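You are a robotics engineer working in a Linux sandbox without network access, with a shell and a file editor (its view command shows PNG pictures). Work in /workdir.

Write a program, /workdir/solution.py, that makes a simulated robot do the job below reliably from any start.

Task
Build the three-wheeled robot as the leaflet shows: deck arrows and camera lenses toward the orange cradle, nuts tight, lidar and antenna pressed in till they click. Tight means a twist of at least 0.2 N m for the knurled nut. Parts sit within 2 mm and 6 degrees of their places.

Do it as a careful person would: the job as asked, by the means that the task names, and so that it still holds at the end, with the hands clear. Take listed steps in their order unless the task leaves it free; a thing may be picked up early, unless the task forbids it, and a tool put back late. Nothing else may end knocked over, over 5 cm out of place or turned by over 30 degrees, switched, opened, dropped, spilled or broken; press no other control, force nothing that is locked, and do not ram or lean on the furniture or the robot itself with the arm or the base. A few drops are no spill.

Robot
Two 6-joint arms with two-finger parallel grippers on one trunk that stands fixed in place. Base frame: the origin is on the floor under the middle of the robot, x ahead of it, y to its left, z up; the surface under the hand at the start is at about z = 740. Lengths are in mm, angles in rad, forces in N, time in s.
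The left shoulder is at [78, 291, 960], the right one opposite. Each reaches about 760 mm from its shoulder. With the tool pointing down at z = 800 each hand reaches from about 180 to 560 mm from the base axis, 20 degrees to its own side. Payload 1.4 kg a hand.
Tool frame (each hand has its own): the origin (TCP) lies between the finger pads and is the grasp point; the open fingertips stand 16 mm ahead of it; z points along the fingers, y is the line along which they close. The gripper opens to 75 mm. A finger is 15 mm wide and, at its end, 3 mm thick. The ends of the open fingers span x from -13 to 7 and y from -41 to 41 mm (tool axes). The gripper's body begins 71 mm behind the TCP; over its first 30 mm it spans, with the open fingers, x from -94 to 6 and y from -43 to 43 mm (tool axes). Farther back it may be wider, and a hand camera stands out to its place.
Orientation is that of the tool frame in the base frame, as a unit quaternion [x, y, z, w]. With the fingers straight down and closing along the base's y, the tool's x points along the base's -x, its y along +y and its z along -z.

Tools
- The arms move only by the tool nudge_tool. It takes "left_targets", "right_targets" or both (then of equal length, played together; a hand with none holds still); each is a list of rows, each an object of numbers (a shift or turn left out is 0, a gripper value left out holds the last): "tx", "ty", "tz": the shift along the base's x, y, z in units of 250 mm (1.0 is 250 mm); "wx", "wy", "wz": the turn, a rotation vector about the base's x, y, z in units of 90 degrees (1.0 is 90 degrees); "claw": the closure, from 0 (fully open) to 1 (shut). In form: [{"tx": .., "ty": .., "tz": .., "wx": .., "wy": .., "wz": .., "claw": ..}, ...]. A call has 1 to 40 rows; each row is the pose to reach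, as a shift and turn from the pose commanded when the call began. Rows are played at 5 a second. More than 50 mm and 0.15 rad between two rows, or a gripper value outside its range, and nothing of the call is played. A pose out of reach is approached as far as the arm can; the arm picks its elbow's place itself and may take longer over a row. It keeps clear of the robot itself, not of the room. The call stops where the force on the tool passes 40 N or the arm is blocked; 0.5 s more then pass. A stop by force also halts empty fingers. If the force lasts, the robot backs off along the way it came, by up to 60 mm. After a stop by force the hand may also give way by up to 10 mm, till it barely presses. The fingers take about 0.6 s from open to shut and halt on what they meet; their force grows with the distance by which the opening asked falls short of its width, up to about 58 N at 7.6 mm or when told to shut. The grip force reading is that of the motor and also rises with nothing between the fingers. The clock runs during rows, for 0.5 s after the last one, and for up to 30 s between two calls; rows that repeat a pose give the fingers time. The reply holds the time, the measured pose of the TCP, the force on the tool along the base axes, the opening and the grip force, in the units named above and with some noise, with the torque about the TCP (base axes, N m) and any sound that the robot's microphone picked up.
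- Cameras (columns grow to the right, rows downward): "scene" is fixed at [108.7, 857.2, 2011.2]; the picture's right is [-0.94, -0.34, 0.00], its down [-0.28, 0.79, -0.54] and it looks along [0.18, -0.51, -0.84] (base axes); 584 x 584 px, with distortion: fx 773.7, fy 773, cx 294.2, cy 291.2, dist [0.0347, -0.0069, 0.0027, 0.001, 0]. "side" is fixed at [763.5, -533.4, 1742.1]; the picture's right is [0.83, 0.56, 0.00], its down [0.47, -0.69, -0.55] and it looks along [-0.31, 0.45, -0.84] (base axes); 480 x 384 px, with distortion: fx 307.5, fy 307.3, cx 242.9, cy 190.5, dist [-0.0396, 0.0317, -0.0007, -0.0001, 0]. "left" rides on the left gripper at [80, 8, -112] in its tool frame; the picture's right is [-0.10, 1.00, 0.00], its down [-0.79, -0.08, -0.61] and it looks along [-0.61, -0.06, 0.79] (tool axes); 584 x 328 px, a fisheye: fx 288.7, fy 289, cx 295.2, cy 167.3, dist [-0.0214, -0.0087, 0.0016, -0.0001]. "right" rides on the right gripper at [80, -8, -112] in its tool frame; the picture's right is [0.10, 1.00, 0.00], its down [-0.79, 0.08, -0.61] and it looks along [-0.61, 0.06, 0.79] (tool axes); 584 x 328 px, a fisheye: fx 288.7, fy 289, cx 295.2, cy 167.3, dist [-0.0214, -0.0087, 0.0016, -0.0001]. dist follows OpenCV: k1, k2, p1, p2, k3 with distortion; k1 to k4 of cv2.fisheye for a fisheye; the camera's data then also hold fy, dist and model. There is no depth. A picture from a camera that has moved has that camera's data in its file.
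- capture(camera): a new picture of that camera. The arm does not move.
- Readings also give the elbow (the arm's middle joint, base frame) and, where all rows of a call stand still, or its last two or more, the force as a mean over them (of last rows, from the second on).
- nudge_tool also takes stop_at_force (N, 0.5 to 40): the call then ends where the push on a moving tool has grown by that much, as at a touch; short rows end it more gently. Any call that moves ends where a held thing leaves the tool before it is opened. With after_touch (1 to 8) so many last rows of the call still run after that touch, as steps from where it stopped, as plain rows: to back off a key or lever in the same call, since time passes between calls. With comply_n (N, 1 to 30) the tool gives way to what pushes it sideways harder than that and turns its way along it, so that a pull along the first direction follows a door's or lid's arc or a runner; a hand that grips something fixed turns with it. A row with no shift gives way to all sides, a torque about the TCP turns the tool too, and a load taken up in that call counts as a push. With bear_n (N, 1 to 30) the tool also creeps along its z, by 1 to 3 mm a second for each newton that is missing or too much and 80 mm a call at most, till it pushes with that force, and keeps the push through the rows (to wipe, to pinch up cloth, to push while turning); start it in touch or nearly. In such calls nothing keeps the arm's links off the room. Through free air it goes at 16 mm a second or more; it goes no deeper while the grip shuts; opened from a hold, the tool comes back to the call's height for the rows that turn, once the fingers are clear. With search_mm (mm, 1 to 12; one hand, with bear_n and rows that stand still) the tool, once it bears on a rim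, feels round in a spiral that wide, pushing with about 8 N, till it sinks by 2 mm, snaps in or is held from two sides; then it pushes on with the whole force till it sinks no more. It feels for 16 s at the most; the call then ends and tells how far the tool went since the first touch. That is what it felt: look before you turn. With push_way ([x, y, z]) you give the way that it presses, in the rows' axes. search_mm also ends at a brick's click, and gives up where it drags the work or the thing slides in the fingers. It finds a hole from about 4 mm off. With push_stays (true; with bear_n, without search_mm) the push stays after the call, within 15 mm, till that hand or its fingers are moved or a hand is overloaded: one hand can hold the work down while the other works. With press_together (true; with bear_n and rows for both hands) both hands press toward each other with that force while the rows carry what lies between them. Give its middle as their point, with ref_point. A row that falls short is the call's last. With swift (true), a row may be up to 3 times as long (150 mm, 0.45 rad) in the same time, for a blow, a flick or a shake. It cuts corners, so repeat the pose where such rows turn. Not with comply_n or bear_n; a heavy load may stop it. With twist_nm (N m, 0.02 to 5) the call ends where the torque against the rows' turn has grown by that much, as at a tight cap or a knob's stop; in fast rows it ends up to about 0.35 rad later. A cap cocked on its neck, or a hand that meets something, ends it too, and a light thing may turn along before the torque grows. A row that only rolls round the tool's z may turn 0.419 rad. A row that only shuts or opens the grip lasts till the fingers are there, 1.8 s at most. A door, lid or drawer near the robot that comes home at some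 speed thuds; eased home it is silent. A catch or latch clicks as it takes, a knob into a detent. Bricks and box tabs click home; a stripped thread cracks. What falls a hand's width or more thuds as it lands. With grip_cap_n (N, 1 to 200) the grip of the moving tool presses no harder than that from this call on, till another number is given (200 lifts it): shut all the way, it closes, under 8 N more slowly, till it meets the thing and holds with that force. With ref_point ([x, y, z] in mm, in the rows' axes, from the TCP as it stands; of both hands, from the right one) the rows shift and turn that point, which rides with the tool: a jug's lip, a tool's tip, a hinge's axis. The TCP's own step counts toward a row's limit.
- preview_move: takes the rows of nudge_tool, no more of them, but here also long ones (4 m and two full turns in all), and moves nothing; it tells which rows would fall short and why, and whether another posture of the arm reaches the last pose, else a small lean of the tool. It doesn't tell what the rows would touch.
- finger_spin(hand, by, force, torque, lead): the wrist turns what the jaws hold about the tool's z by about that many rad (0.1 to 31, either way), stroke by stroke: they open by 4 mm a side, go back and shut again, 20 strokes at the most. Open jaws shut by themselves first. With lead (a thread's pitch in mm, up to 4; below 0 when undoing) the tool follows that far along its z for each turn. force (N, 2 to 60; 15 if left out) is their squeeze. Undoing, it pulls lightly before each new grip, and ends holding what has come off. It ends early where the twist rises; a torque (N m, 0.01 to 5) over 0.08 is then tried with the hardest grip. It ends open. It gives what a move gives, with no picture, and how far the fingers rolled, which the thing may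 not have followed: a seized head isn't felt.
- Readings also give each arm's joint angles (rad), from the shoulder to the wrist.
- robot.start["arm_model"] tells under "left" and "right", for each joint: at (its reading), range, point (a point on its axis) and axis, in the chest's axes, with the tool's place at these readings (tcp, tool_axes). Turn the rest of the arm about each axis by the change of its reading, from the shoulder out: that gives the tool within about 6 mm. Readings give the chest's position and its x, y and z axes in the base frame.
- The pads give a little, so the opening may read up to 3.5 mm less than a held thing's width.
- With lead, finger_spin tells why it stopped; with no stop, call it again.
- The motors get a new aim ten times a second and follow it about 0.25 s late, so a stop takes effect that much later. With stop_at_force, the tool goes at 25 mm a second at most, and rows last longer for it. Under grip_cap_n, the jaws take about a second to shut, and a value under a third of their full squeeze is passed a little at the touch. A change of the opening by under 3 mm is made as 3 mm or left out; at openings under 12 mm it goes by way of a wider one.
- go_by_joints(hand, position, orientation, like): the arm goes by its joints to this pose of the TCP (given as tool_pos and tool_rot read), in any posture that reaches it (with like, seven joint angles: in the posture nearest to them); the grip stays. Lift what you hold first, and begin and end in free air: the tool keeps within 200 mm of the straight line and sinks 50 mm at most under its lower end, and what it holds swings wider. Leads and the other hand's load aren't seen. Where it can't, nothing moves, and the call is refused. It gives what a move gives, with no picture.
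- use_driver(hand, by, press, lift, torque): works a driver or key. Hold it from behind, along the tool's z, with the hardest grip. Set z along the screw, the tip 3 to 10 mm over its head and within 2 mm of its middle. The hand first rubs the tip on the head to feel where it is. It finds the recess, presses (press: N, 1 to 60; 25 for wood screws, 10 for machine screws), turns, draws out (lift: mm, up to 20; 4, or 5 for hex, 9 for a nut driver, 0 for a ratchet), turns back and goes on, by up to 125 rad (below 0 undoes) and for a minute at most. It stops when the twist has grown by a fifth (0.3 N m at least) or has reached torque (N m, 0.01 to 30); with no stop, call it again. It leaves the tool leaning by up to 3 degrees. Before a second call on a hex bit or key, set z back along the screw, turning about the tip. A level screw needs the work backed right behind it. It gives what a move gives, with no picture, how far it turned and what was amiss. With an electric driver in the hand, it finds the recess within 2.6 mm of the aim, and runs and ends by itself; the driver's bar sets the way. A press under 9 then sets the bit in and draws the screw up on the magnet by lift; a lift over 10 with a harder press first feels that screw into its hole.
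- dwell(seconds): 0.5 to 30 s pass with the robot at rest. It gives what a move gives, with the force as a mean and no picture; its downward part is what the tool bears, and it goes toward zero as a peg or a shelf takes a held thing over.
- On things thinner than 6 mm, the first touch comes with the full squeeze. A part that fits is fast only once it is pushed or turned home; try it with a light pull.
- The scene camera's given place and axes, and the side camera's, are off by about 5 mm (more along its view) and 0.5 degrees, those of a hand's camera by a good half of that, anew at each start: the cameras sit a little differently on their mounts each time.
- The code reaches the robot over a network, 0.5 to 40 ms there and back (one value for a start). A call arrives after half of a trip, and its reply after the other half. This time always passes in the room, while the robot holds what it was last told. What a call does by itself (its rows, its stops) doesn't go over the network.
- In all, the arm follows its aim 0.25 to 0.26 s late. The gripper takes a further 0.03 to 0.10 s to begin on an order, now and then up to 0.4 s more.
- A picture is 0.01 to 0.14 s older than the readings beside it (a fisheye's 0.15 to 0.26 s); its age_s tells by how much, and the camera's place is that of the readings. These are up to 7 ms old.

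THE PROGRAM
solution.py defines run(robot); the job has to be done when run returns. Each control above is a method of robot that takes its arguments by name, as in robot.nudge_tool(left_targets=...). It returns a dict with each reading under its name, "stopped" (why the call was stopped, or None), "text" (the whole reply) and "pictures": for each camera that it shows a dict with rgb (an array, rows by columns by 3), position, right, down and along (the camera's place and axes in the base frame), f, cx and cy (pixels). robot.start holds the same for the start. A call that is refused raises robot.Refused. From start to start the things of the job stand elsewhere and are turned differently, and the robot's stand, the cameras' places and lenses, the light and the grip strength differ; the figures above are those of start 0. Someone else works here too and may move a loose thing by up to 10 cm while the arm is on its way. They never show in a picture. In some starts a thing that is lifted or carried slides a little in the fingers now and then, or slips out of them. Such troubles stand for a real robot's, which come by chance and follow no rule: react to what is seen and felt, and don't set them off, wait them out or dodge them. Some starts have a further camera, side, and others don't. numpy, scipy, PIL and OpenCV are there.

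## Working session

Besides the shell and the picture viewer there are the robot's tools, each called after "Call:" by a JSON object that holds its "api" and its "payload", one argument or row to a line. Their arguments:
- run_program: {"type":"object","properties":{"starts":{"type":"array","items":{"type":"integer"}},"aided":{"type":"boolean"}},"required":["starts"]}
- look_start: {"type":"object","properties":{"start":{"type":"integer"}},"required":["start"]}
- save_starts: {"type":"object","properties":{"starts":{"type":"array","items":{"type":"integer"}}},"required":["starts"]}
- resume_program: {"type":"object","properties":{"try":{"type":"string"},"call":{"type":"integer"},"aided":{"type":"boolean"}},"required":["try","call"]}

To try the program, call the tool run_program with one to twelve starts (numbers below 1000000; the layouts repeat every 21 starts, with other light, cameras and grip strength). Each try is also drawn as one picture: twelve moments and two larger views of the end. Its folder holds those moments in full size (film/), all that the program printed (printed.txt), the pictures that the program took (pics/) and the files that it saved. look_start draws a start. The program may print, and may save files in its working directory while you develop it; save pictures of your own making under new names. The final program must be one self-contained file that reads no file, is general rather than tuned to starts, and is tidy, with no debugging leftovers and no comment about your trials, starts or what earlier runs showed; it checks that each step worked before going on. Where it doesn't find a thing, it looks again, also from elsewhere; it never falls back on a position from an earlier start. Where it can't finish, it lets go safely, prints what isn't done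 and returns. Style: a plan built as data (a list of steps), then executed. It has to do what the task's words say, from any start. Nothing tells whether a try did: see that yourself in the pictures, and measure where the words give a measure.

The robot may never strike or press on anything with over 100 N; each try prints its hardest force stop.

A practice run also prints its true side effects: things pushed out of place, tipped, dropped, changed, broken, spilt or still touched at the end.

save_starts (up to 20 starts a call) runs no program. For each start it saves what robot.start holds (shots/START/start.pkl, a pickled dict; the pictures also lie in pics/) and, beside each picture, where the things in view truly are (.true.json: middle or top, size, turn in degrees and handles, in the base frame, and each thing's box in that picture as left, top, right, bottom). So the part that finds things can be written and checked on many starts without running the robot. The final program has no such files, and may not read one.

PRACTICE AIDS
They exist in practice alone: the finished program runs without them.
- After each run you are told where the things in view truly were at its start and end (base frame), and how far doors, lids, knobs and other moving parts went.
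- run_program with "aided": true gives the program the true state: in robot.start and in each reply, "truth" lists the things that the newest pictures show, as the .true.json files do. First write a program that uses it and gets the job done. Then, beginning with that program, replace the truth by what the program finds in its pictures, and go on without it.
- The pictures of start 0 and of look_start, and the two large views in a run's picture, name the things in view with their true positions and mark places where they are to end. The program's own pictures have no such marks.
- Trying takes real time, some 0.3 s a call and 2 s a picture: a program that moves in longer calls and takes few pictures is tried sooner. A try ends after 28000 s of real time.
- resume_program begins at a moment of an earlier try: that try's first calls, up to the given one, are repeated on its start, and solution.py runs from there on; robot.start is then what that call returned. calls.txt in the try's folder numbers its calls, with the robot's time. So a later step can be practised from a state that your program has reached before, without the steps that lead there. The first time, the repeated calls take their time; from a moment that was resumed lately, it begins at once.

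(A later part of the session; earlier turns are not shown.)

Call:
{"api": "run_program", "payload": {
  "starts": [347,348,349,350,351,352,353,354,355,356,357]
}}

```text
start 347: the program ran to its end; ended at 1950 s after 1122 calls; force stops 0; side effects: none; picture: runs/054_start347/film.png
truly, at the start (base frame, mm): drive unit middle [291.0, 340.0, 771.0], turned 180.0 degrees; drive unit middle [266.0, 450.0, 761.0], turned -122.0 degrees; drive unit middle [238.0, -81.0, 761.0], turned 91.0 degrees; short spacer middle [276.0, -499.0, 755.0], turned -147.0 degrees; short spacer middle [219.0, 136.0, 755.0], turned -60.0 degrees; short spacer middle [272.0, -258.0, 755.0], turned 172.0 degrees; long spacer middle [349.0, -390.0, 765.0], turned -138.0 degrees; long spacer middle [238.0, -505.0, 765.0], turned 133.0 degrees; long spacer middle [314.0, -393.0, 765.0], turned -81.0 degrees; lower deck middle [470.0, 215.0, 760.0], turned -90.0 degrees; upper deck middle [470.0, -255.0, 761.0], turned -90.0 degrees; robot battery middle [430.0, 417.0, 755.0], turned -75.0 degrees; robot computer middle [611.0, 296.0, 751.0], turned 11.0 degrees; stereo camera middle [313.0, -193.0, 754.0], turned -166.0 degrees; knurled nut middle [336.0, -263.0, 748.0], turned 121.0 degrees; knurled nut middle [319.0, -344.0, 748.0], turned 90.0 degrees
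truly, at the end (base frame, mm): drive unit middle [459.0, -85.0, 785.0], turned -62.0 degrees; drive unit middle [464.0, 42.0, 785.0], turned 58.0 degrees; drive unit middle [353.0, -17.0, 785.0], turned 177.0 degrees; short spacer middle [390.0, -76.0, 785.0], turned -136.0 degrees; short spacer middle [394.0, 38.0, 785.0], turned -40.0 degrees; long spacer middle [491.0, -23.0, 829.0], turned -14.0 degrees; long spacer middle [389.0, -76.0, 829.0], turned -170.0 degrees; long spacer middle [394.0, 38.0, 829.0], turned -106.0 degrees; lower deck middle [425.0, -20.0, 809.0], turned -92.0 degrees; upper deck middle [425.0, -20.0, 863.0], turned -92.0 degrees; robot battery middle [433.0, -20.0, 819.0], turned -92.0 degrees; robot computer middle [374.0, -18.0, 815.0], turned -92.0 degrees; stereo camera middle [367.0, -18.0, 872.0], turned -93.0 degrees; knurled nut middle [394.0, 38.0, 867.0], turned -121.0 degrees; knurled nut middle [390.0, -76.0, 867.0], turned -129.0 degrees; knurled nut middle [491.0, -23.0, 867.0], turned 149.0 degrees
Trying again: the fingers do not hold the antenna as meant.
Trying again: the fingers do not hold the antenna as meant.
The robot is built.

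start 348: the program ran to its end; ended at 2157 s after 1195 calls; force stops 0; side effects: none; picture: runs/054_start348/film.png
truly, at the start (base frame, mm): drive unit middle [241.0, 390.0, 771.0], turned 180.0 degrees; drive unit middle [282.0, 250.0, 761.0], turned 93.0 degrees; drive unit middle [203.0, 150.0, 761.0], turned -86.0 degrees; short spacer middle [528.0, 3.0, 755.0], turned 99.0 degrees; short spacer middle [455.0, -314.0, 747.0], turned 174.0 degrees; short spacer middle [305.0, -242.0, 755.0], turned 117.0 degrees; long spacer middle [293.0, -310.0, 765.0], turned -78.0 degrees; long spacer middle [540.0, -296.0, 765.0], turned -65.0 degrees; long spacer middle [515.0, -433.0, 765.0], turned 70.0 degrees; lower deck middle [452.0, 271.0, 760.0], turned 169.0 degrees; upper deck middle [420.0, -205.0, 761.0], turned -90.0 degrees; robot battery middle [272.0, 478.0, 755.0], turned -144.0 degrees; robot computer middle [527.0, 445.0, 751.0], turned -178.0 degrees; stereo camera middle [276.0, -156.0, 754.0], turned 14.0 degrees; knurled nut middle [240.0, -33.0, 748.0], turned 3.0 degrees; knurled nut middle [574.0, -84.0, 748.0], turned 116.0 degrees
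truly, at the end (base frame, mm): drive unit middle [411.0, -33.0, 785.0], turned -60.0 degrees; drive unit middle [303.0, 31.0, 785.0], turned 180.0 degrees; drive unit middle [413.0, 93.0, 785.0], turned 59.0 degrees; short spacer middle [442.0, 29.0, 785.0], turned 147.0 degrees; short spacer middle [342.0, -27.0, 785.0], turned 68.0 degrees; short spacer middle [344.0, 88.0, 785.0], turned -41.0 degrees; long spacer middle [343.0, 88.0, 829.0], turned 53.0 degrees; long spacer middle [441.0, 29.0, 829.0], turned 20.0 degrees; long spacer middle [341.0, -26.0, 829.0], turned 133.0 degrees; lower deck middle [375.0, 30.0, 809.0], turned -91.0 degrees; upper deck middle [376.0, 30.0, 863.0], turned -91.0 degrees; robot computer middle [323.0, 31.0, 815.0], turned -91.0 degrees; stereo camera middle [318.0, 30.0, 872.0], turned -91.0 degrees; knurled nut middle [343.0, 88.0, 867.0], turned 7.0 degrees; knurled nut middle [442.0, 29.0, 867.0], turned 123.0 degrees; knurled nut middle [342.0, -26.0, 867.0], turned -26.0 degrees
The robot is built.

start 349: the program ran to its end; ended at 2869 s after 1663 calls; force stops 0; side effects: none; picture: runs/054_start349/film.png
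truly, at the start (base frame, mm): drive unit middle [391.0, 440.0, 771.0], turned 180.0 degrees; drive unit middle [391.0, 355.0, 771.0], turned 180.0 degrees; drive unit middle [377.0, 565.0, 761.0], turned -77.0 degrees; short spacer middle [362.0, 17.0, 755.0], turned -129.0 degrees; short spacer middle [353.0, -272.0, 761.0], turned -28.0 degrees; short spacer middle [598.0, -266.0, 755.0], turned -124.0 degrees; long spacer middle [342.0, -108.0, 771.0], turned -134.0 degrees; long spacer middle [679.0, -279.0, 765.0], turned -99.0 degrees; long spacer middle [309.0, -198.0, 765.0], turned 96.0 degrees; lower deck middle [570.0, 315.0, 760.0], turned -90.0 degrees; upper deck middle [570.0, -155.0, 761.0], turned -90.0 degrees; robot battery middle [478.0, 459.0, 755.0], turned -80.0 degrees; robot computer middle [721.0, 526.0, 751.0], turned 74.0 degrees; stereo camera middle [780.0, -293.0, 754.0], turned 65.0 degrees; knurled nut middle [406.0, -240.0, 748.0], turned 175.0 degrees; knurled nut middle [374.0, 180.0, 748.0], turned -59.0 degrees
truly, at the end (base frame, mm): drive unit middle [561.0, 17.0, 785.0], turned -61.0 degrees; drive unit middle [453.0, 81.0, 785.0], turned 179.0 degrees; drive unit middle [563.0, 142.0, 785.0], turned 60.0 degrees; short spacer middle [592.0, 78.0, 785.0], turned -103.0 degrees; short spacer middle [492.0, 23.0, 785.0], turned -29.0 degrees; short spacer middle [494.0, 137.0, 785.0], turned -63.0 degrees; long spacer middle [592.0, 79.0, 829.0], turned -72.0 degrees; long spacer middle [492.0, 23.0, 829.0], turned -23.0 degrees; long spacer middle [493.0, 137.0, 829.0], turned 170.0 degrees; lower deck middle [526.0, 80.0, 809.0], turned -91.0 degrees; upper deck middle [525.0, 80.0, 863.0], turned -91.0 degrees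; robot battery middle [534.0, 81.0, 819.0], turned 89.0 degrees; robot computer middle [474.0, 81.0, 815.0], turned -91.0 degrees; stereo camera middle [467.0, 81.0, 872.0], turned -91.0 degrees; knurled nut middle [493.0, 137.0, 867.0], turned 138.0 degrees; knurled nut middle [591.0, 79.0, 867.0], turned -87.0 degrees
Trying again: the right arm was stopped: stopped in row 10 (right hand): the held thing left the tool; the commanded pose is now the measured one.
Trying again: the battery rides on the rim of its pocket.
Trying again: the upper deck does not sit right.
Trying again: the nut does not get tight.
Trying again: the fingers do not hold the antenna as meant.
Trying again: the right arm was stopped: stopped in row 11 (right hand): the held thing left the tool; the commanded pose is now the measured one.
The robot is built.

start 350: the program ran to its end; ended at 2052 s after 1170 calls; force stops 0; side effects: none; picture: runs/054_start350/film.png
truly, at the start (base frame, mm): drive unit middle [234.0, 364.0, 761.0], turned 76.0 degrees; drive unit middle [471.0, 480.0, 761.0], turned 135.0 degrees; drive unit middle [291.0, 170.0, 771.0], turned 180.0 degrees; short spacer middle [285.0, -45.0, 755.0], turned 93.0 degrees; short spacer middle [311.0, 112.0, 755.0], turned -38.0 degrees; short spacer middle [242.0, -422.0, 761.0], turned 21.0 degrees; long spacer middle [352.0, -408.0, 765.0], turned -141.0 degrees; long spacer middle [352.0, -505.0, 765.0], turned -76.0 degrees; long spacer middle [359.0, -247.0, 765.0], turned -102.0 degrees; lower deck middle [470.0, 215.0, 760.0], turned -90.0 degrees; upper deck middle [470.0, -255.0, 761.0], turned -90.0 degrees; robot battery middle [606.0, 350.0, 755.0], turned 71.0 degrees; robot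 computer middle [348.0, 308.0, 751.0], turned 92.0 degrees; stereo camera middle [293.0, -389.0, 754.0], turned -100.0 degrees; knurled nut middle [575.0, -485.0, 748.0], turned 81.0 degrees; knurled nut middle [435.0, -371.0, 748.0], turned 6.0 degrees
truly, at the end (base frame, mm): drive unit middle [460.0, -83.0, 785.0], turned -60.0 degrees; drive unit middle [461.0, 43.0, 785.0], turned 60.0 degrees; drive unit middle [352.0, -19.0, 785.0], turned 180.0 degrees; short spacer middle [490.0, -21.0, 785.0], turned 97.0 degrees; short spacer middle [392.0, 38.0, 785.0], turned -32.0 degrees; short spacer middle [391.0, -78.0, 785.0], turned 53.0 degrees; long spacer middle [391.0, 37.0, 829.0], turned -21.0 degrees; long spacer middle [391.0, -77.0, 829.0], turned 53.0 degrees; long spacer middle [490.0, -20.0, 829.0], turned 21.0 degrees; lower deck middle [425.0, -20.0, 809.0], turned -90.0 degrees; upper deck middle [424.0, -20.0, 863.0], turned -90.0 degrees; robot battery middle [433.0, -20.0, 819.0], turned -90.0 degrees; robot computer middle [373.0, -20.0, 815.0], turned 90.0 degrees; stereo camera middle [366.0, -20.0, 872.0], turned -90.0 degrees; knurled nut middle [391.0, -77.0, 867.0], turned -159.0 degrees; knurled nut middle [490.0, -20.0, 867.0], turned -63.0 degrees
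Trying again: the left arm was stopped: stopped in row 7 (left hand): the held thing left the tool; the commanded pose is now the measured one.
The robot is built.

start 351: the program ran to its end; ended at 2339 s after 1338 calls; force stops 0; side effects: none; picture: runs/054_start351/film.png
truly, at the start (base frame, mm): drive unit middle [391.0, 440.0, 771.0], turned 180.0 degrees; drive unit middle [402.0, 582.0, 761.0], turned -62.0 degrees; drive unit middle [447.0, 259.0, 761.0], turned -41.0 degrees; short spacer middle [415.0, -57.0, 755.0], turned 46.0 degrees; short spacer middle [457.0, -217.0, 755.0], turned 90.0 degrees; short spacer middle [376.0, 149.0, 755.0], turned -73.0 degrees; long spacer middle [426.0, -284.0, 765.0], turned 54.0 degrees; long spacer middle [472.0, -273.0, 765.0], turned 14.0 degrees; long spacer middle [439.0, -324.0, 765.0], turned -81.0 degrees; lower deck middle [612.0, 318.0, 760.0], turned -6.0 degrees; upper deck middle [570.0, -155.0, 761.0], turned -90.0 degrees; robot battery middle [601.0, 539.0, 755.0], turned 73.0 degrees; robot computer middle [472.0, 388.0, 751.0], turned 94.0 degrees; stereo camera middle [370.0, -416.0, 754.0], turned -31.0 degrees; knurled nut middle [383.0, -168.0, 748.0], turned 152.0 degrees; knurled nut middle [454.0, -134.0, 748.0], turned -174.0 degrees
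truly, at the end (base frame, mm): drive unit middle [453.0, 81.0, 785.0], turned 179.0 degrees; drive unit middle [563.0, 142.0, 785.0], turned 59.0 degrees; drive unit middle [561.0, 16.0, 785.0], turned -61.0 degrees; short spacer middle [492.0, 22.0, 785.0], turned 81.0 degrees; short spacer middle [493.0, 137.0, 785.0], turned 128.0 degrees; long spacer middle [494.0, 137.0, 829.0], turned 64.0 degrees; long spacer middle [592.0, 78.0, 829.0], turned 128.0 degrees; long spacer middle [491.0, 22.0, 829.0], turned -80.0 degrees; lower deck middle [526.0, 79.0, 809.0], turned -91.0 degrees; upper deck middle [525.0, 79.0, 863.0], turned -91.0 degrees; robot battery middle [534.0, 79.0, 819.0], turned -90.0 degrees; robot computer middle [474.0, 80.0, 815.0], turned 89.0 degrees; stereo camera middle [467.0, 80.0, 872.0], turned -92.0 degrees; knurled nut middle [494.0, 137.0, 867.0], turned 169.0 degrees; knurled nut middle [591.0, 78.0, 867.0], turned 162.0 degrees; knurled nut middle [491.0, 23.0, 867.0], turned 45.0 degrees
Trying again: the left arm was stopped: stopped in row 9 (left hand): the held thing left the tool; the commanded pose is now the measured one.
Trying again: the left arm was stopped: stopped in row 7 (left hand): the held thing left the tool; the commanded pose is now the measured one.
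Trying again: the left arm was stopped: stopped in row 11 (left hand): the held thing left the tool; the commanded pose is now the measured one.
The robot is built.

start 352: the program ran to its end; ended at 1906 s after 1081 calls; force stops 0; side effects: none; picture: runs/054_start352/film.png
truly, at the start (base frame, mm): drive unit middle [510.0, 486.0, 761.0], turned 10.0 degrees; drive unit middle [241.0, 285.0, 761.0], turned -106.0 degrees; drive unit middle [317.0, 480.0, 761.0], turned 38.0 degrees; short spacer middle [233.0, 98.0, 755.0], turned 124.0 degrees; short spacer middle [547.0, -105.0, 755.0], turned 46.0 degrees; short spacer middle [613.0, -149.0, 755.0], turned 171.0 degrees; long spacer middle [249.0, -36.0, 765.0], turned 161.0 degrees; long spacer middle [593.0, -352.0, 765.0], turned -41.0 degrees; long spacer middle [383.0, -482.0, 765.0], turned 106.0 degrees; lower deck middle [470.0, 215.0, 760.0], turned -90.0 degrees; upper deck middle [470.0, -255.0, 761.0], turned -90.0 degrees; robot battery middle [468.0, 404.0, 755.0], turned 163.0 degrees; robot computer middle [645.0, 280.0, 751.0], turned -142.0 degrees; stereo camera middle [318.0, -355.0, 754.0], turned 26.0 degrees; knurled nut middle [348.0, -424.0, 748.0], turned 157.0 degrees; knurled nut middle [257.0, -498.0, 748.0], turned -169.0 degrees
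truly, at the end (base frame, mm): drive unit middle [460.0, -83.0, 785.0], turned -60.0 degrees; drive unit middle [352.0, -19.0, 785.0], turned 180.0 degrees; drive unit middle [461.0, 42.0, 785.0], turned 59.0 degrees; short spacer middle [392.0, 38.0, 785.0], turned 127.0 degrees; short spacer middle [490.0, -21.0, 785.0], turned 28.0 degrees; short spacer middle [391.0, -77.0, 785.0], turned 89.0 degrees; long spacer middle [490.0, -21.0, 829.0], turned 134.0 degrees; long spacer middle [392.0, 38.0, 829.0], turned -3.0 degrees; long spacer middle [390.0, -77.0, 829.0], turned -55.0 degrees; lower deck middle [424.0, -20.0, 809.0], turned -90.0 degrees; upper deck middle [424.0, -20.0, 863.0], turned -91.0 degrees; robot battery middle [432.0, -20.0, 819.0], turned 90.0 degrees; robot computer middle [372.0, -19.0, 815.0], turned -90.0 degrees; stereo camera middle [366.0, -20.0, 872.0], turned -91.0 degrees; knurled nut middle [392.0, 37.0, 867.0], turned 30.0 degrees; knurled nut middle [391.0, -77.0, 867.0], turned 136.0 degrees
The robot is built.

start 353: the program ran to its end; ended at 1851 s after 1066 calls; force stops 0; side effects: none; picture: runs/054_start353/film.png
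truly, at the start (base frame, mm): drive unit middle [291.0, 440.0, 771.0], turned 180.0 degrees; drive unit middle [291.0, 355.0, 771.0], turned 180.0 degrees; drive unit middle [291.0, 270.0, 771.0], turned 180.0 degrees; short spacer middle [253.0, 205.0, 755.0], turned -137.0 degrees; short spacer middle [603.0, -223.0, 755.0], turned -26.0 degrees; short spacer middle [229.0, -419.0, 755.0], turned 178.0 degrees; long spacer middle [268.0, 15.0, 765.0], turned 70.0 degrees; long spacer middle [253.0, 68.0, 765.0], turned 46.0 degrees; long spacer middle [294.0, -73.0, 747.0], turned -82.0 degrees; lower deck middle [470.0, 315.0, 760.0], turned -90.0 degrees; upper deck middle [470.0, -155.0, 761.0], turned -90.0 degrees; robot battery middle [577.0, 522.0, 755.0], turned -84.0 degrees; robot computer middle [351.0, 538.0, 751.0], turned -69.0 degrees; stereo camera middle [661.0, -317.0, 754.0], turned -127.0 degrees; knurled nut middle [587.0, -57.0, 748.0], turned 86.0 degrees; knurled nut middle [297.0, -318.0, 748.0], turned -114.0 degrees
truly, at the end (base frame, mm): drive unit middle [463.0, 142.0, 785.0], turned 58.0 degrees; drive unit middle [459.0, 16.0, 785.0], turned -62.0 degrees; drive unit middle [352.0, 82.0, 785.0], turned 178.0 degrees; short spacer middle [491.0, 77.0, 785.0], turned -171.0 degrees; short spacer middle [395.0, 138.0, 785.0], turned -45.0 degrees; short spacer middle [390.0, 23.0, 785.0], turned -170.0 degrees; long spacer middle [491.0, 78.0, 829.0], turned 115.0 degrees; long spacer middle [394.0, 138.0, 829.0], turned 152.0 degrees; long spacer middle [390.0, 24.0, 829.0], turned -115.0 degrees; lower deck middle [425.0, 79.0, 809.0], turned -92.0 degrees; upper deck middle [426.0, 80.0, 863.0], turned -92.0 degrees;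 robot battery middle [433.0, 79.0, 819.0], turned -92.0 degrees; robot computer middle [373.0, 81.0, 815.0], turned -92.0 degrees; stereo camera middle [368.0, 82.0, 872.0], turned -92.0 degrees; knurled nut middle [491.0, 78.0, 867.0], turned 92.0 degrees; knurled nut middle [394.0, 138.0, 867.0], turned -132.0 degrees
The robot is built.

start 354: the program ran to its end; ended at 2070 s after 1198 calls; force stops 0; side effects: none; picture: runs/054_start354/film.png
truly, at the start (base frame, mm): drive unit middle [322.0, 367.0, 761.0], turned -174.0 degrees; drive unit middle [341.0, 205.0, 771.0], turned 180.0 degrees; drive unit middle [341.0, 120.0, 771.0], turned 180.0 degrees; short spacer middle [349.0, -386.0, 755.0], turned -167.0 degrees; short spacer middle [294.0, -372.0, 761.0], turned 171.0 degrees; short spacer middle [667.0, -293.0, 755.0], turned -10.0 degrees; long spacer middle [626.0, -445.0, 765.0], turned 91.0 degrees; long spacer middle [392.0, -430.0, 765.0], turned -174.0 degrees; long spacer middle [275.0, -281.0, 765.0], turned -59.0 degrees; lower deck middle [512.0, 232.0, 759.0], turned 169.0 degrees; upper deck middle [520.0, -305.0, 761.0], turned -90.0 degrees; robot battery middle [670.0, 218.0, 755.0], turned 1.0 degrees; robot computer middle [786.0, 257.0, 751.0], turned 149.0 degrees; stereo camera middle [385.0, -285.0, 754.0], turned 110.0 degrees; knurled nut middle [353.0, -523.0, 748.0], turned -143.0 degrees; knurled nut middle [695.0, -334.0, 748.0], turned 7.0 degrees
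truly, at the end (base frame, mm): drive unit middle [512.0, -8.0, 785.0], turned 59.0 degrees; drive unit middle [510.0, -133.0, 785.0], turned -60.0 degrees; drive unit middle [403.0, -70.0, 785.0], turned 179.0 degrees; short spacer middle [442.0, -13.0, 785.0], turned 104.0 degrees; short spacer middle [441.0, -128.0, 785.0], turned 22.0 degrees; long spacer middle [441.0, -127.0, 829.0], turned -174.0 degrees; long spacer middle [442.0, -13.0, 829.0], turned 144.0 degrees; long spacer middle [540.0, -71.0, 829.0], turned -121.0 degrees; lower deck middle [475.0, -70.0, 809.0], turned -91.0 degrees; upper deck middle [474.0, -71.0, 863.0], turned -91.0 degrees; robot battery middle [483.0, -70.0, 819.0], turned -91.0 degrees; robot computer middle [423.0, -69.0, 815.0], turned 89.0 degrees; stereo camera middle [417.0, -70.0, 872.0], turned -91.0 degrees; knurled nut middle [441.0, -127.0, 867.0], turned -147.0 degrees; knurled nut middle [442.0, -13.0, 867.0], turned 23.0 degrees; knurled nut middle [541.0, -71.0, 867.0], turned 93.0 degrees
The robot is built.

start 355: the program ran to its end; ended at 2213 s after 1276 calls; force stops 0; side effects: none; picture: runs/054_start355/film.png
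truly, at the start (base frame, mm): drive unit middle [296.0, 493.0, 761.0], turned 148.0 degrees; drive unit middle [291.0, 355.0, 771.0], turned 180.0 degrees; drive unit middle [291.0, 270.0, 771.0], turned 180.0 degrees; short spacer middle [253.0, 183.0, 755.0], turned 179.0 degrees; short spacer middle [319.0, -73.0, 755.0], turned -5.0 degrees; short spacer middle [354.0, -324.0, 755.0], turned -56.0 degrees; long spacer middle [301.0, -121.0, 765.0], turned -54.0 degrees; long spacer middle [612.0, -155.0, 765.0], turned -109.0 degrees; long spacer middle [327.0, -179.0, 765.0], turned 153.0 degrees; lower deck middle [454.0, 326.0, 760.0], turned 7.0 degrees; upper deck middle [470.0, -155.0, 761.0], turned -90.0 degrees; robot battery middle [425.0, 553.0, 755.0], turned 90.0 degrees; robot computer middle [646.0, 465.0, 751.0], turned 34.0 degrees; stereo camera middle [584.0, -412.0, 754.0], turned -51.0 degrees; knurled nut middle [350.0, -249.0, 748.0], turned -177.0 degrees; knurled nut middle [295.0, -12.0, 748.0], turned -66.0 degrees
truly, at the end (base frame, mm): drive unit middle [463.0, 141.0, 785.0], turned 58.0 degrees; drive unit middle [460.0, 16.0, 785.0], turned -61.0 degrees; drive unit middle [352.0, 82.0, 785.0], turned 179.0 degrees; short spacer middle [394.0, 138.0, 785.0], turned -1.0 degrees; short spacer middle [491.0, 78.0, 785.0], turned 19.0 degrees; short spacer middle [390.0, 23.0, 785.0], turned -34.0 degrees; long spacer middle [394.0, 138.0, 829.0], turned 144.0 degrees; long spacer middle [491.0, 78.0, 829.0], turned -130.0 degrees; long spacer middle [390.0, 23.0, 829.0], turned -134.0 degrees; lower deck middle [425.0, 79.0, 809.0], turned -92.0 degrees; upper deck middle [425.0, 80.0, 863.0], turned -92.0 degrees; robot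 computer middle [373.0, 81.0, 815.0], turned -91.0 degrees; stereo camera middle [367.0, 82.0, 872.0], turned -92.0 degrees; knurled nut middle [394.0, 138.0, 867.0], turned -100.0 degrees; knurled nut middle [491.0, 78.0, 867.0], turned -63.0 degrees; knurled nut middle [390.0, 24.0, 867.0], turned -70.0 degrees
Trying again: the drive unit does not go into its seat.
Trying again: the fingers do not get down beside the computer.
The robot is built.

start 356: the program ran to its end; ended at 2174 s after 1280 calls; force stops 0; side effects: none; picture: runs/054_start356/film.png
truly, at the start (base frame, mm): drive unit middle [368.0, 406.0, 761.0], turned -82.0 degrees; drive unit middle [441.0, 305.0, 771.0], turned 180.0 degrees; drive unit middle [377.0, 113.0, 761.0], turned -85.0 degrees; short spacer middle [483.0, -130.0, 755.0], turned -64.0 degrees; short spacer middle [445.0, -276.0, 755.0], turned 89.0 degrees; short spacer middle [463.0, -228.0, 755.0], turned 159.0 degrees; long spacer middle [372.0, -197.0, 765.0], turned -166.0 degrees; long spacer middle [405.0, -65.0, 765.0], turned 40.0 degrees; long spacer middle [493.0, -358.0, 765.0], turned -117.0 degrees; lower deck middle [620.0, 265.0, 760.0], turned -90.0 degrees; upper deck middle [620.0, -205.0, 761.0], turned -90.0 degrees; robot battery middle [720.0, 412.0, 755.0], turned 167.0 degrees; robot computer middle [755.0, 312.0, 751.0], turned 152.0 degrees; stereo camera middle [477.0, -464.0, 754.0], turned 104.0 degrees; knurled nut middle [451.0, -370.0, 748.0], turned -74.0 degrees; knurled nut middle [678.0, -440.0, 748.0], turned -79.0 degrees
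truly, at the end (base frame, mm): drive unit middle [613.0, 91.0, 785.0], turned 59.0 degrees; drive unit middle [612.0, -34.0, 785.0], turned -61.0 degrees; drive unit middle [504.0, 29.0, 785.0], turned 179.0 degrees; short spacer middle [642.0, 29.0, 785.0], turned -48.0 degrees; short spacer middle [543.0, -28.0, 785.0], turned 175.0 degrees; short spacer middle [544.0, 87.0, 785.0], turned 146.0 degrees; long spacer middle [543.0, 86.0, 829.0], turned -157.0 degrees; long spacer middle [642.0, 28.0, 829.0], turned 74.0 degrees; long spacer middle [542.0, -28.0, 829.0], turned -155.0 degrees; lower deck middle [576.0, 29.0, 809.0], turned -90.0 degrees; upper deck middle [576.0, 29.0, 863.0], turned -90.0 degrees; robot battery middle [584.0, 29.0, 819.0], turned 90.0 degrees; robot computer middle [524.0, 30.0, 815.0], turned 90.0 degrees; stereo camera middle [518.0, 30.0, 872.0], turned -91.0 degrees; knurled nut middle [543.0, 87.0, 867.0], turned -119.0 degrees; knurled nut middle [542.0, -28.0, 867.0], turned -31.0 degrees
The robot is built.

start 357: the program ran to its end; ended at 1919 s after 1085 calls; force stops 0; side effects: none; picture: runs/054_start357/film.png
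truly, at the start (base frame, mm): drive unit middle [276.0, 471.0, 761.0], turned 98.0 degrees; drive unit middle [357.0, 483.0, 761.0], turned 94.0 degrees; drive unit middle [256.0, 295.0, 770.0], turned 160.0 degrees; short spacer middle [378.0, -236.0, 755.0], turned -61.0 degrees; short spacer middle [302.0, -84.0, 755.0], turned 15.0 degrees; short spacer middle [389.0, -491.0, 755.0], turned 90.0 degrees; long spacer middle [346.0, -333.0, 765.0], turned -145.0 degrees; long spacer middle [238.0, -258.0, 771.0], turned 46.0 degrees; long spacer middle [293.0, -42.0, 765.0], turned 30.0 degrees; lower deck middle [481.0, 221.0, 760.0], turned -170.0 degrees; upper deck middle [524.0, -273.0, 761.0], turned 4.0 degrees; robot battery middle [495.0, 382.0, 755.0], turned 178.0 degrees; robot computer middle [642.0, 330.0, 751.0], turned -171.0 degrees; stereo camera middle [333.0, -400.0, 754.0], turned 155.0 degrees; knurled nut middle [495.0, -504.0, 748.0], turned 130.0 degrees; knurled nut middle [331.0, -527.0, 748.0], turned -50.0 degrees
truly, at the end (base frame, mm): drive unit middle [461.0, 43.0, 785.0], turned 60.0 degrees; drive unit middle [460.0, -83.0, 785.0], turned -60.0 degrees; drive unit middle [351.0, -20.0, 785.0], turned 180.0 degrees; short spacer middle [391.0, 37.0, 785.0], turned -46.0 degrees; short spacer middle [491.0, -21.0, 785.0], turned -46.0 degrees; short spacer middle [391.0, -78.0, 785.0], turned 124.0 degrees; long spacer middle [390.0, -77.0, 829.0], turned 158.0 degrees; long spacer middle [391.0, 37.0, 829.0], turned 8.0 degrees; long spacer middle [490.0, -20.0, 829.0], turned 34.0 degrees; lower deck middle [424.0, -19.0, 809.0], turned -90.0 degrees; upper deck middle [424.0, -21.0, 863.0], turned -90.0 degrees; robot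 battery middle [433.0, -20.0, 819.0], turned 90.0 degrees; robot computer middle [373.0, -19.0, 815.0], turned 90.0 degrees; stereo camera middle [366.0, -21.0, 872.0], turned -90.0 degrees; knurled nut middle [391.0, 37.0, 867.0], turned -179.0 degrees; knurled nut middle [391.0, -77.0, 867.0], turned -15.0 degrees
The robot is built.
```

```bash
cd /workdir; ls runs/054_start349 runs/054_start349/film; cat runs/054_start349/printed.txt | head -20; python -c "
from PIL import Image
import glob
for f in sorted(glob.glob('/workdir/runs/054_start349/film/*')): print(f, Image.open(f).size)
print(Image.open('/workdir/runs/054_start349/film.png').size)"; tail -3 runs/054_start349/calls.txt | cut -c1-300; ls runs/054_start349/pics | wc -l;  ls runs/054_start349/pics | tail -5
```

```text
runs/054_start349:
calls.txt
film
film.png
pics
printed.txt
solution.py

runs/054_start349/film:
00_0s.png
01_70s.png
02_170s.png
03_273s.png
04_425s.png
05_649s.png
06_1002s.png
07_1234s.png
08_1519s.png
09_1870s.png
10_2422s.png
11_2869s.png
Trying again: the right arm was stopped: stopped in row 10 (right hand): the held thing left the tool; the commanded pose is now the measured one.
Trying again: the battery rides on the rim of its pocket.
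Trying again: the upper deck does not sit right.
Trying again: the nut does not get tight.
Trying again: the fingers do not hold the antenna as meant.
Trying again: the right arm was stopped: stopped in row 11 (right hand): the held thing left the tool; the commanded pose is now the measured one.
The robot is built.
/workdir/runs/054_start349/film/00_0s.png (640, 400)
/workdir/runs/054_start349/film/01_70s.png (640, 400)
/workdir/runs/054_start349/film/02_170s.png (640, 400)
/workdir/runs/054_start349/film/03_273s.png (640, 400)
/workdir/runs/054_start349/film/04_425s.png (640, 400)
/workdir/runs/054_start349/film/05_649s.png (640, 400)
/workdir/runs/054_start349/film/06_1002s.png (640, 400)
/workdir/runs/054_start349/film/07_1234s.png (640, 400)
/workdir/runs/054_start349/film/08_1519s.png (640, 400)
/workdir/runs/054_start349/film/09_1870s.png (640, 400)
/workdir/runs/054_start349/film/10_2422s.png (640, 400)
/workdir/runs/054_start349/film/11_2869s.png (640, 400)
(1280, 1000)
1661 2859.8 s capture
1662 2864.1 s nudge_tool
1663 2869.3 s nudge_tool
644
982_left.png
985_left.json
985_left.png
993_left.json
993_left.png
```

View /workdir/runs/054_start349/film.png

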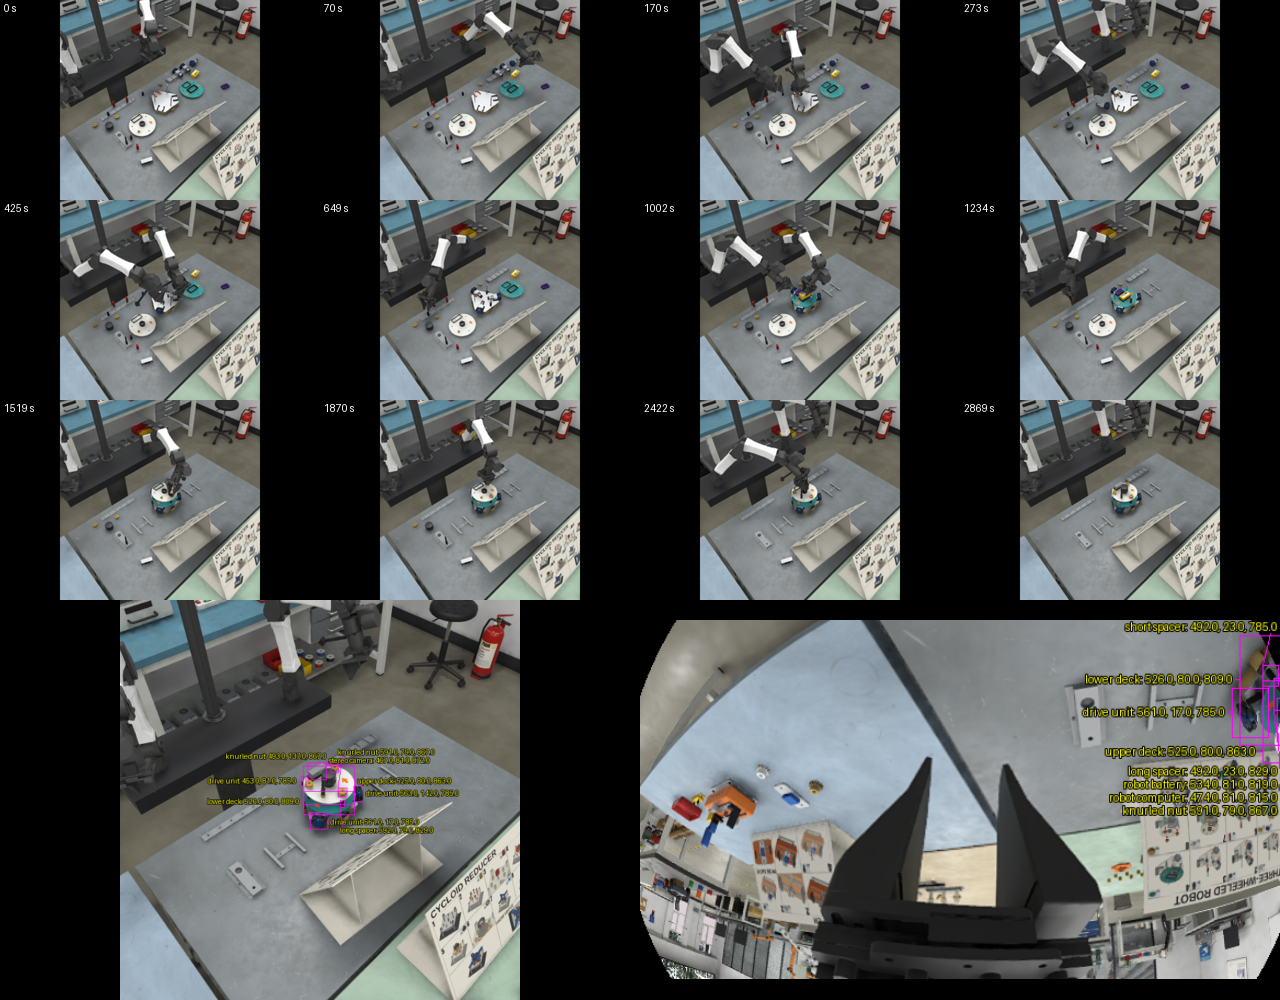

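```bash
cd /workdir; cat > tmp/ends.py <<'EOF'
import sys,glob,cv2,numpy as np,json,re
run=sys.argv[1]; part=int(sys.argv[2]); ims=[]
for d in sorted(glob.glob(f'/workdir/runs/{run}_start*'))[6*part:6*part+6]:
    fs=sorted(glob.glob(d+'/pics/*.png'),key=lambda f:int(f.split('/')[-1].split('_')[0]))
    for f in fs[-2:]:
        im=cv2.imread(f); im=(255*(im/255.)**.8).astype(np.uint8)
        im=im[0:260,122:462]; im=cv2.resize(im,None,fx=1.4,fy=1.4,interpolation=cv2.INTER_CUBIC)
        cv2.putText(im,d.split('start')[-1]+' '+f.split('/')[-1],(4,16),0,.5,(0,255,255),1); ims.append(im)
while len(ims)%4: ims.append(ims[0]*0)
cv2.imwrite(f'/workdir/tmp/ends{part}.png',np.vstack([np.hstack(ims[i:i+4]) for i in range(0,len(ims),4)]))
EOF
python tmp/ends.py 054 0; python tmp/ends.py 054 1
```

```text
(no output)
```

View /workdir/tmp/ends0.png

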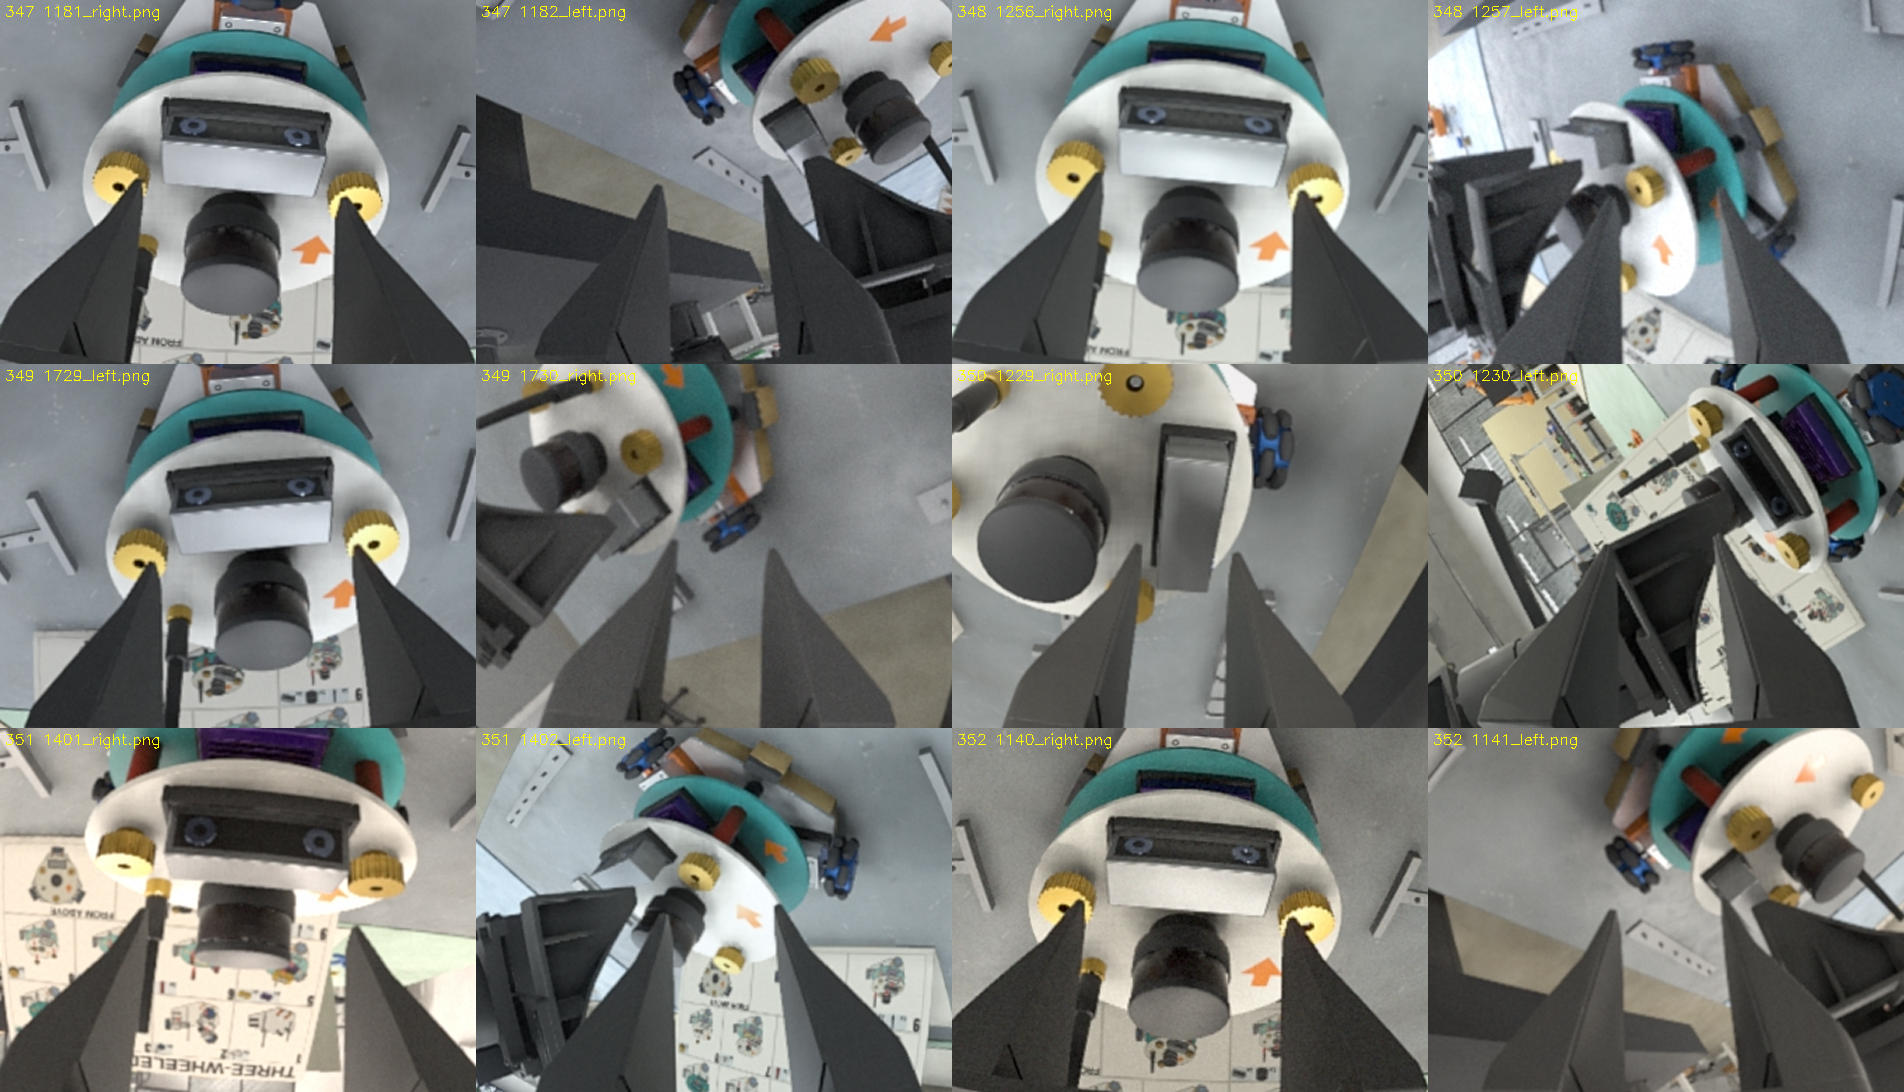

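View /workdir/tmp/ends1.png

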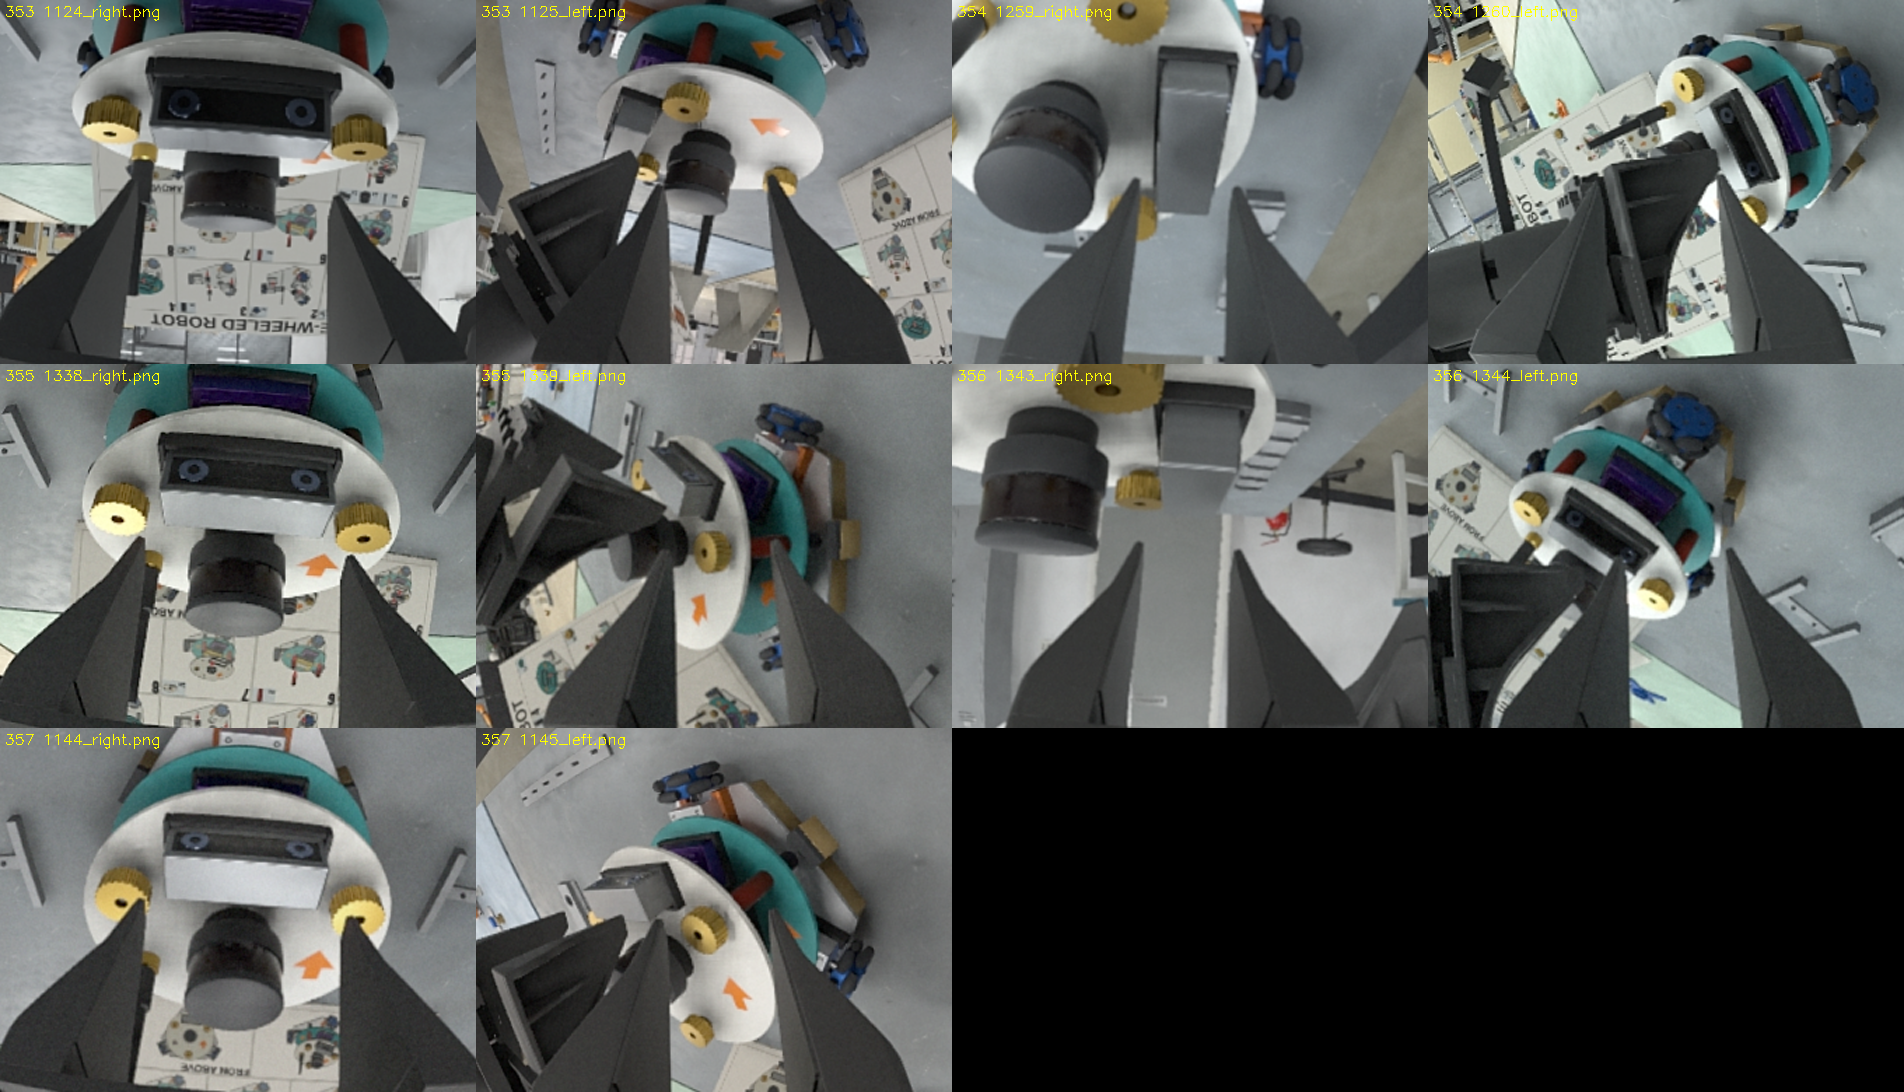

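```bash
cd /workdir; cat > tmp/sheetp.py <<'EOF'
import sys,glob,cv2,numpy as np
d=glob.glob(f'/workdir/runs/{sys.argv[1]}')[0]; a,b=int(sys.argv[2]),int(sys.argv[3]); st=int(sys.argv[4]) if len(sys.argv)>4 else 1; ims=[]
num=lambda f:int(f.split('/')[-1].split('_')[0])
fs=[f for f in sorted(glob.glob(d+'/pics/*.png'),key=num) if a<=num(f)<=b][::st]
print(len(fs))
for f in fs:
    im=cv2.imread(f); im=(255*(im/255.)**.8).astype(np.uint8)
    im=cv2.resize(im[0:240,142:442],(250,200),interpolation=cv2.INTER_AREA)
    cv2.putText(im,f.split('/')[-1][:-4],(4,14),0,.45,(0,255,255),1); ims.append(im)
while len(ims)%7: ims.append(ims[0]*0)
cv2.imwrite('/workdir/tmp/a.png',np.vstack([np.hstack(ims[i:i+7]) for i in range(0,len(ims),7)]))
EOF
python tmp/sheetp.py 054_start347 985 1110
```

```text
22
```

View /workdir/tmp/a.png

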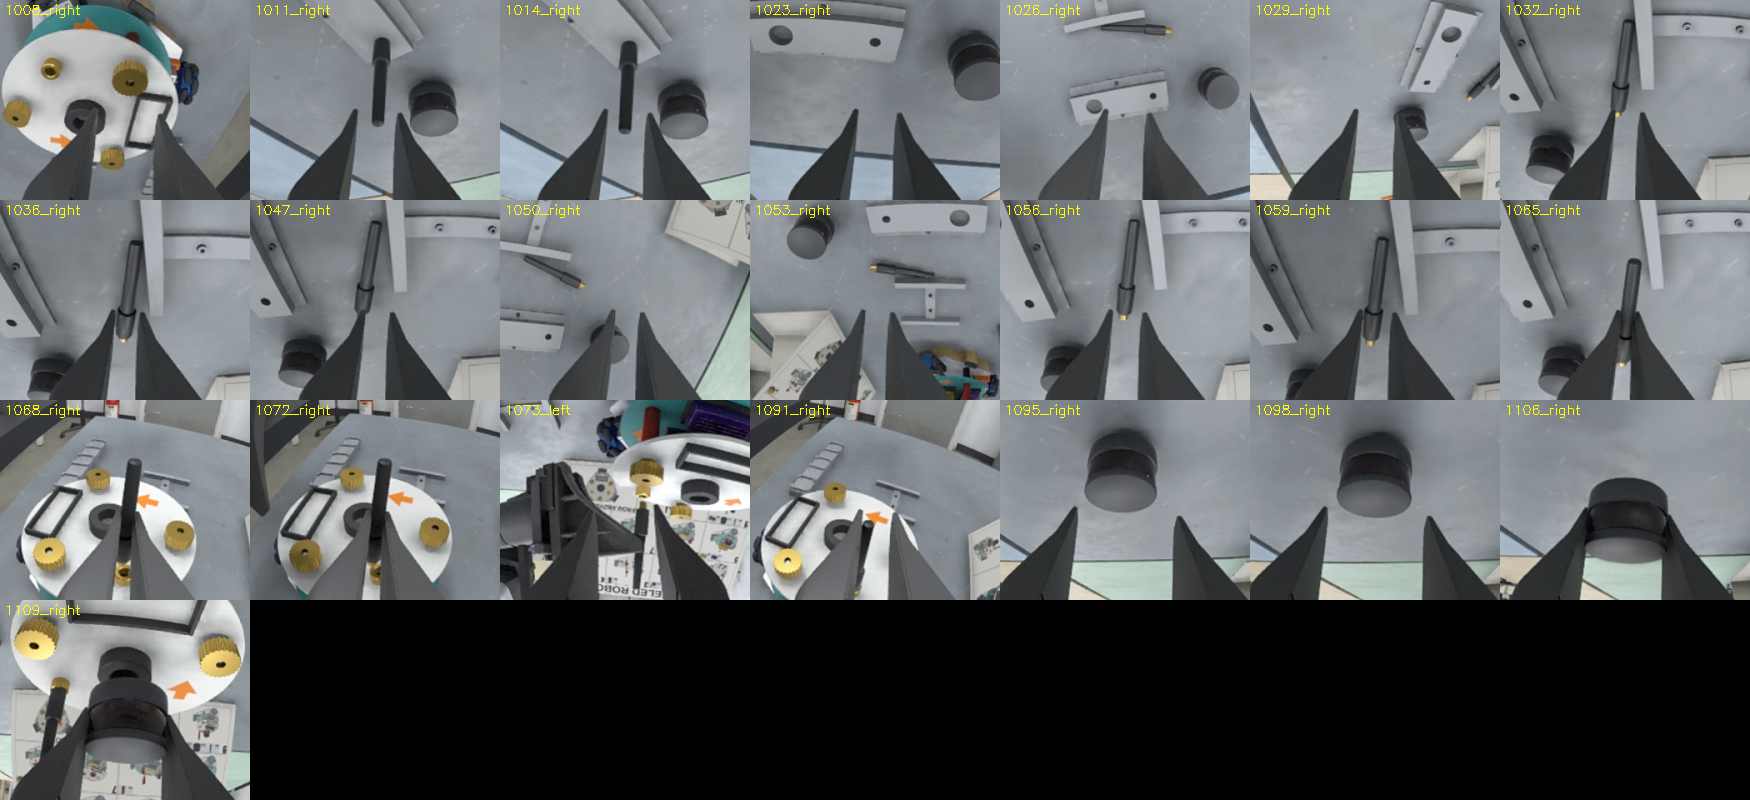

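```bash
cd /workdir; python tmp/sheetp.py 054_start349 840 1120; cp tmp/a.png tmp/b.png;  python tmp/sheetp.py 054_start349 1400 1560
```

```text
48
33
```

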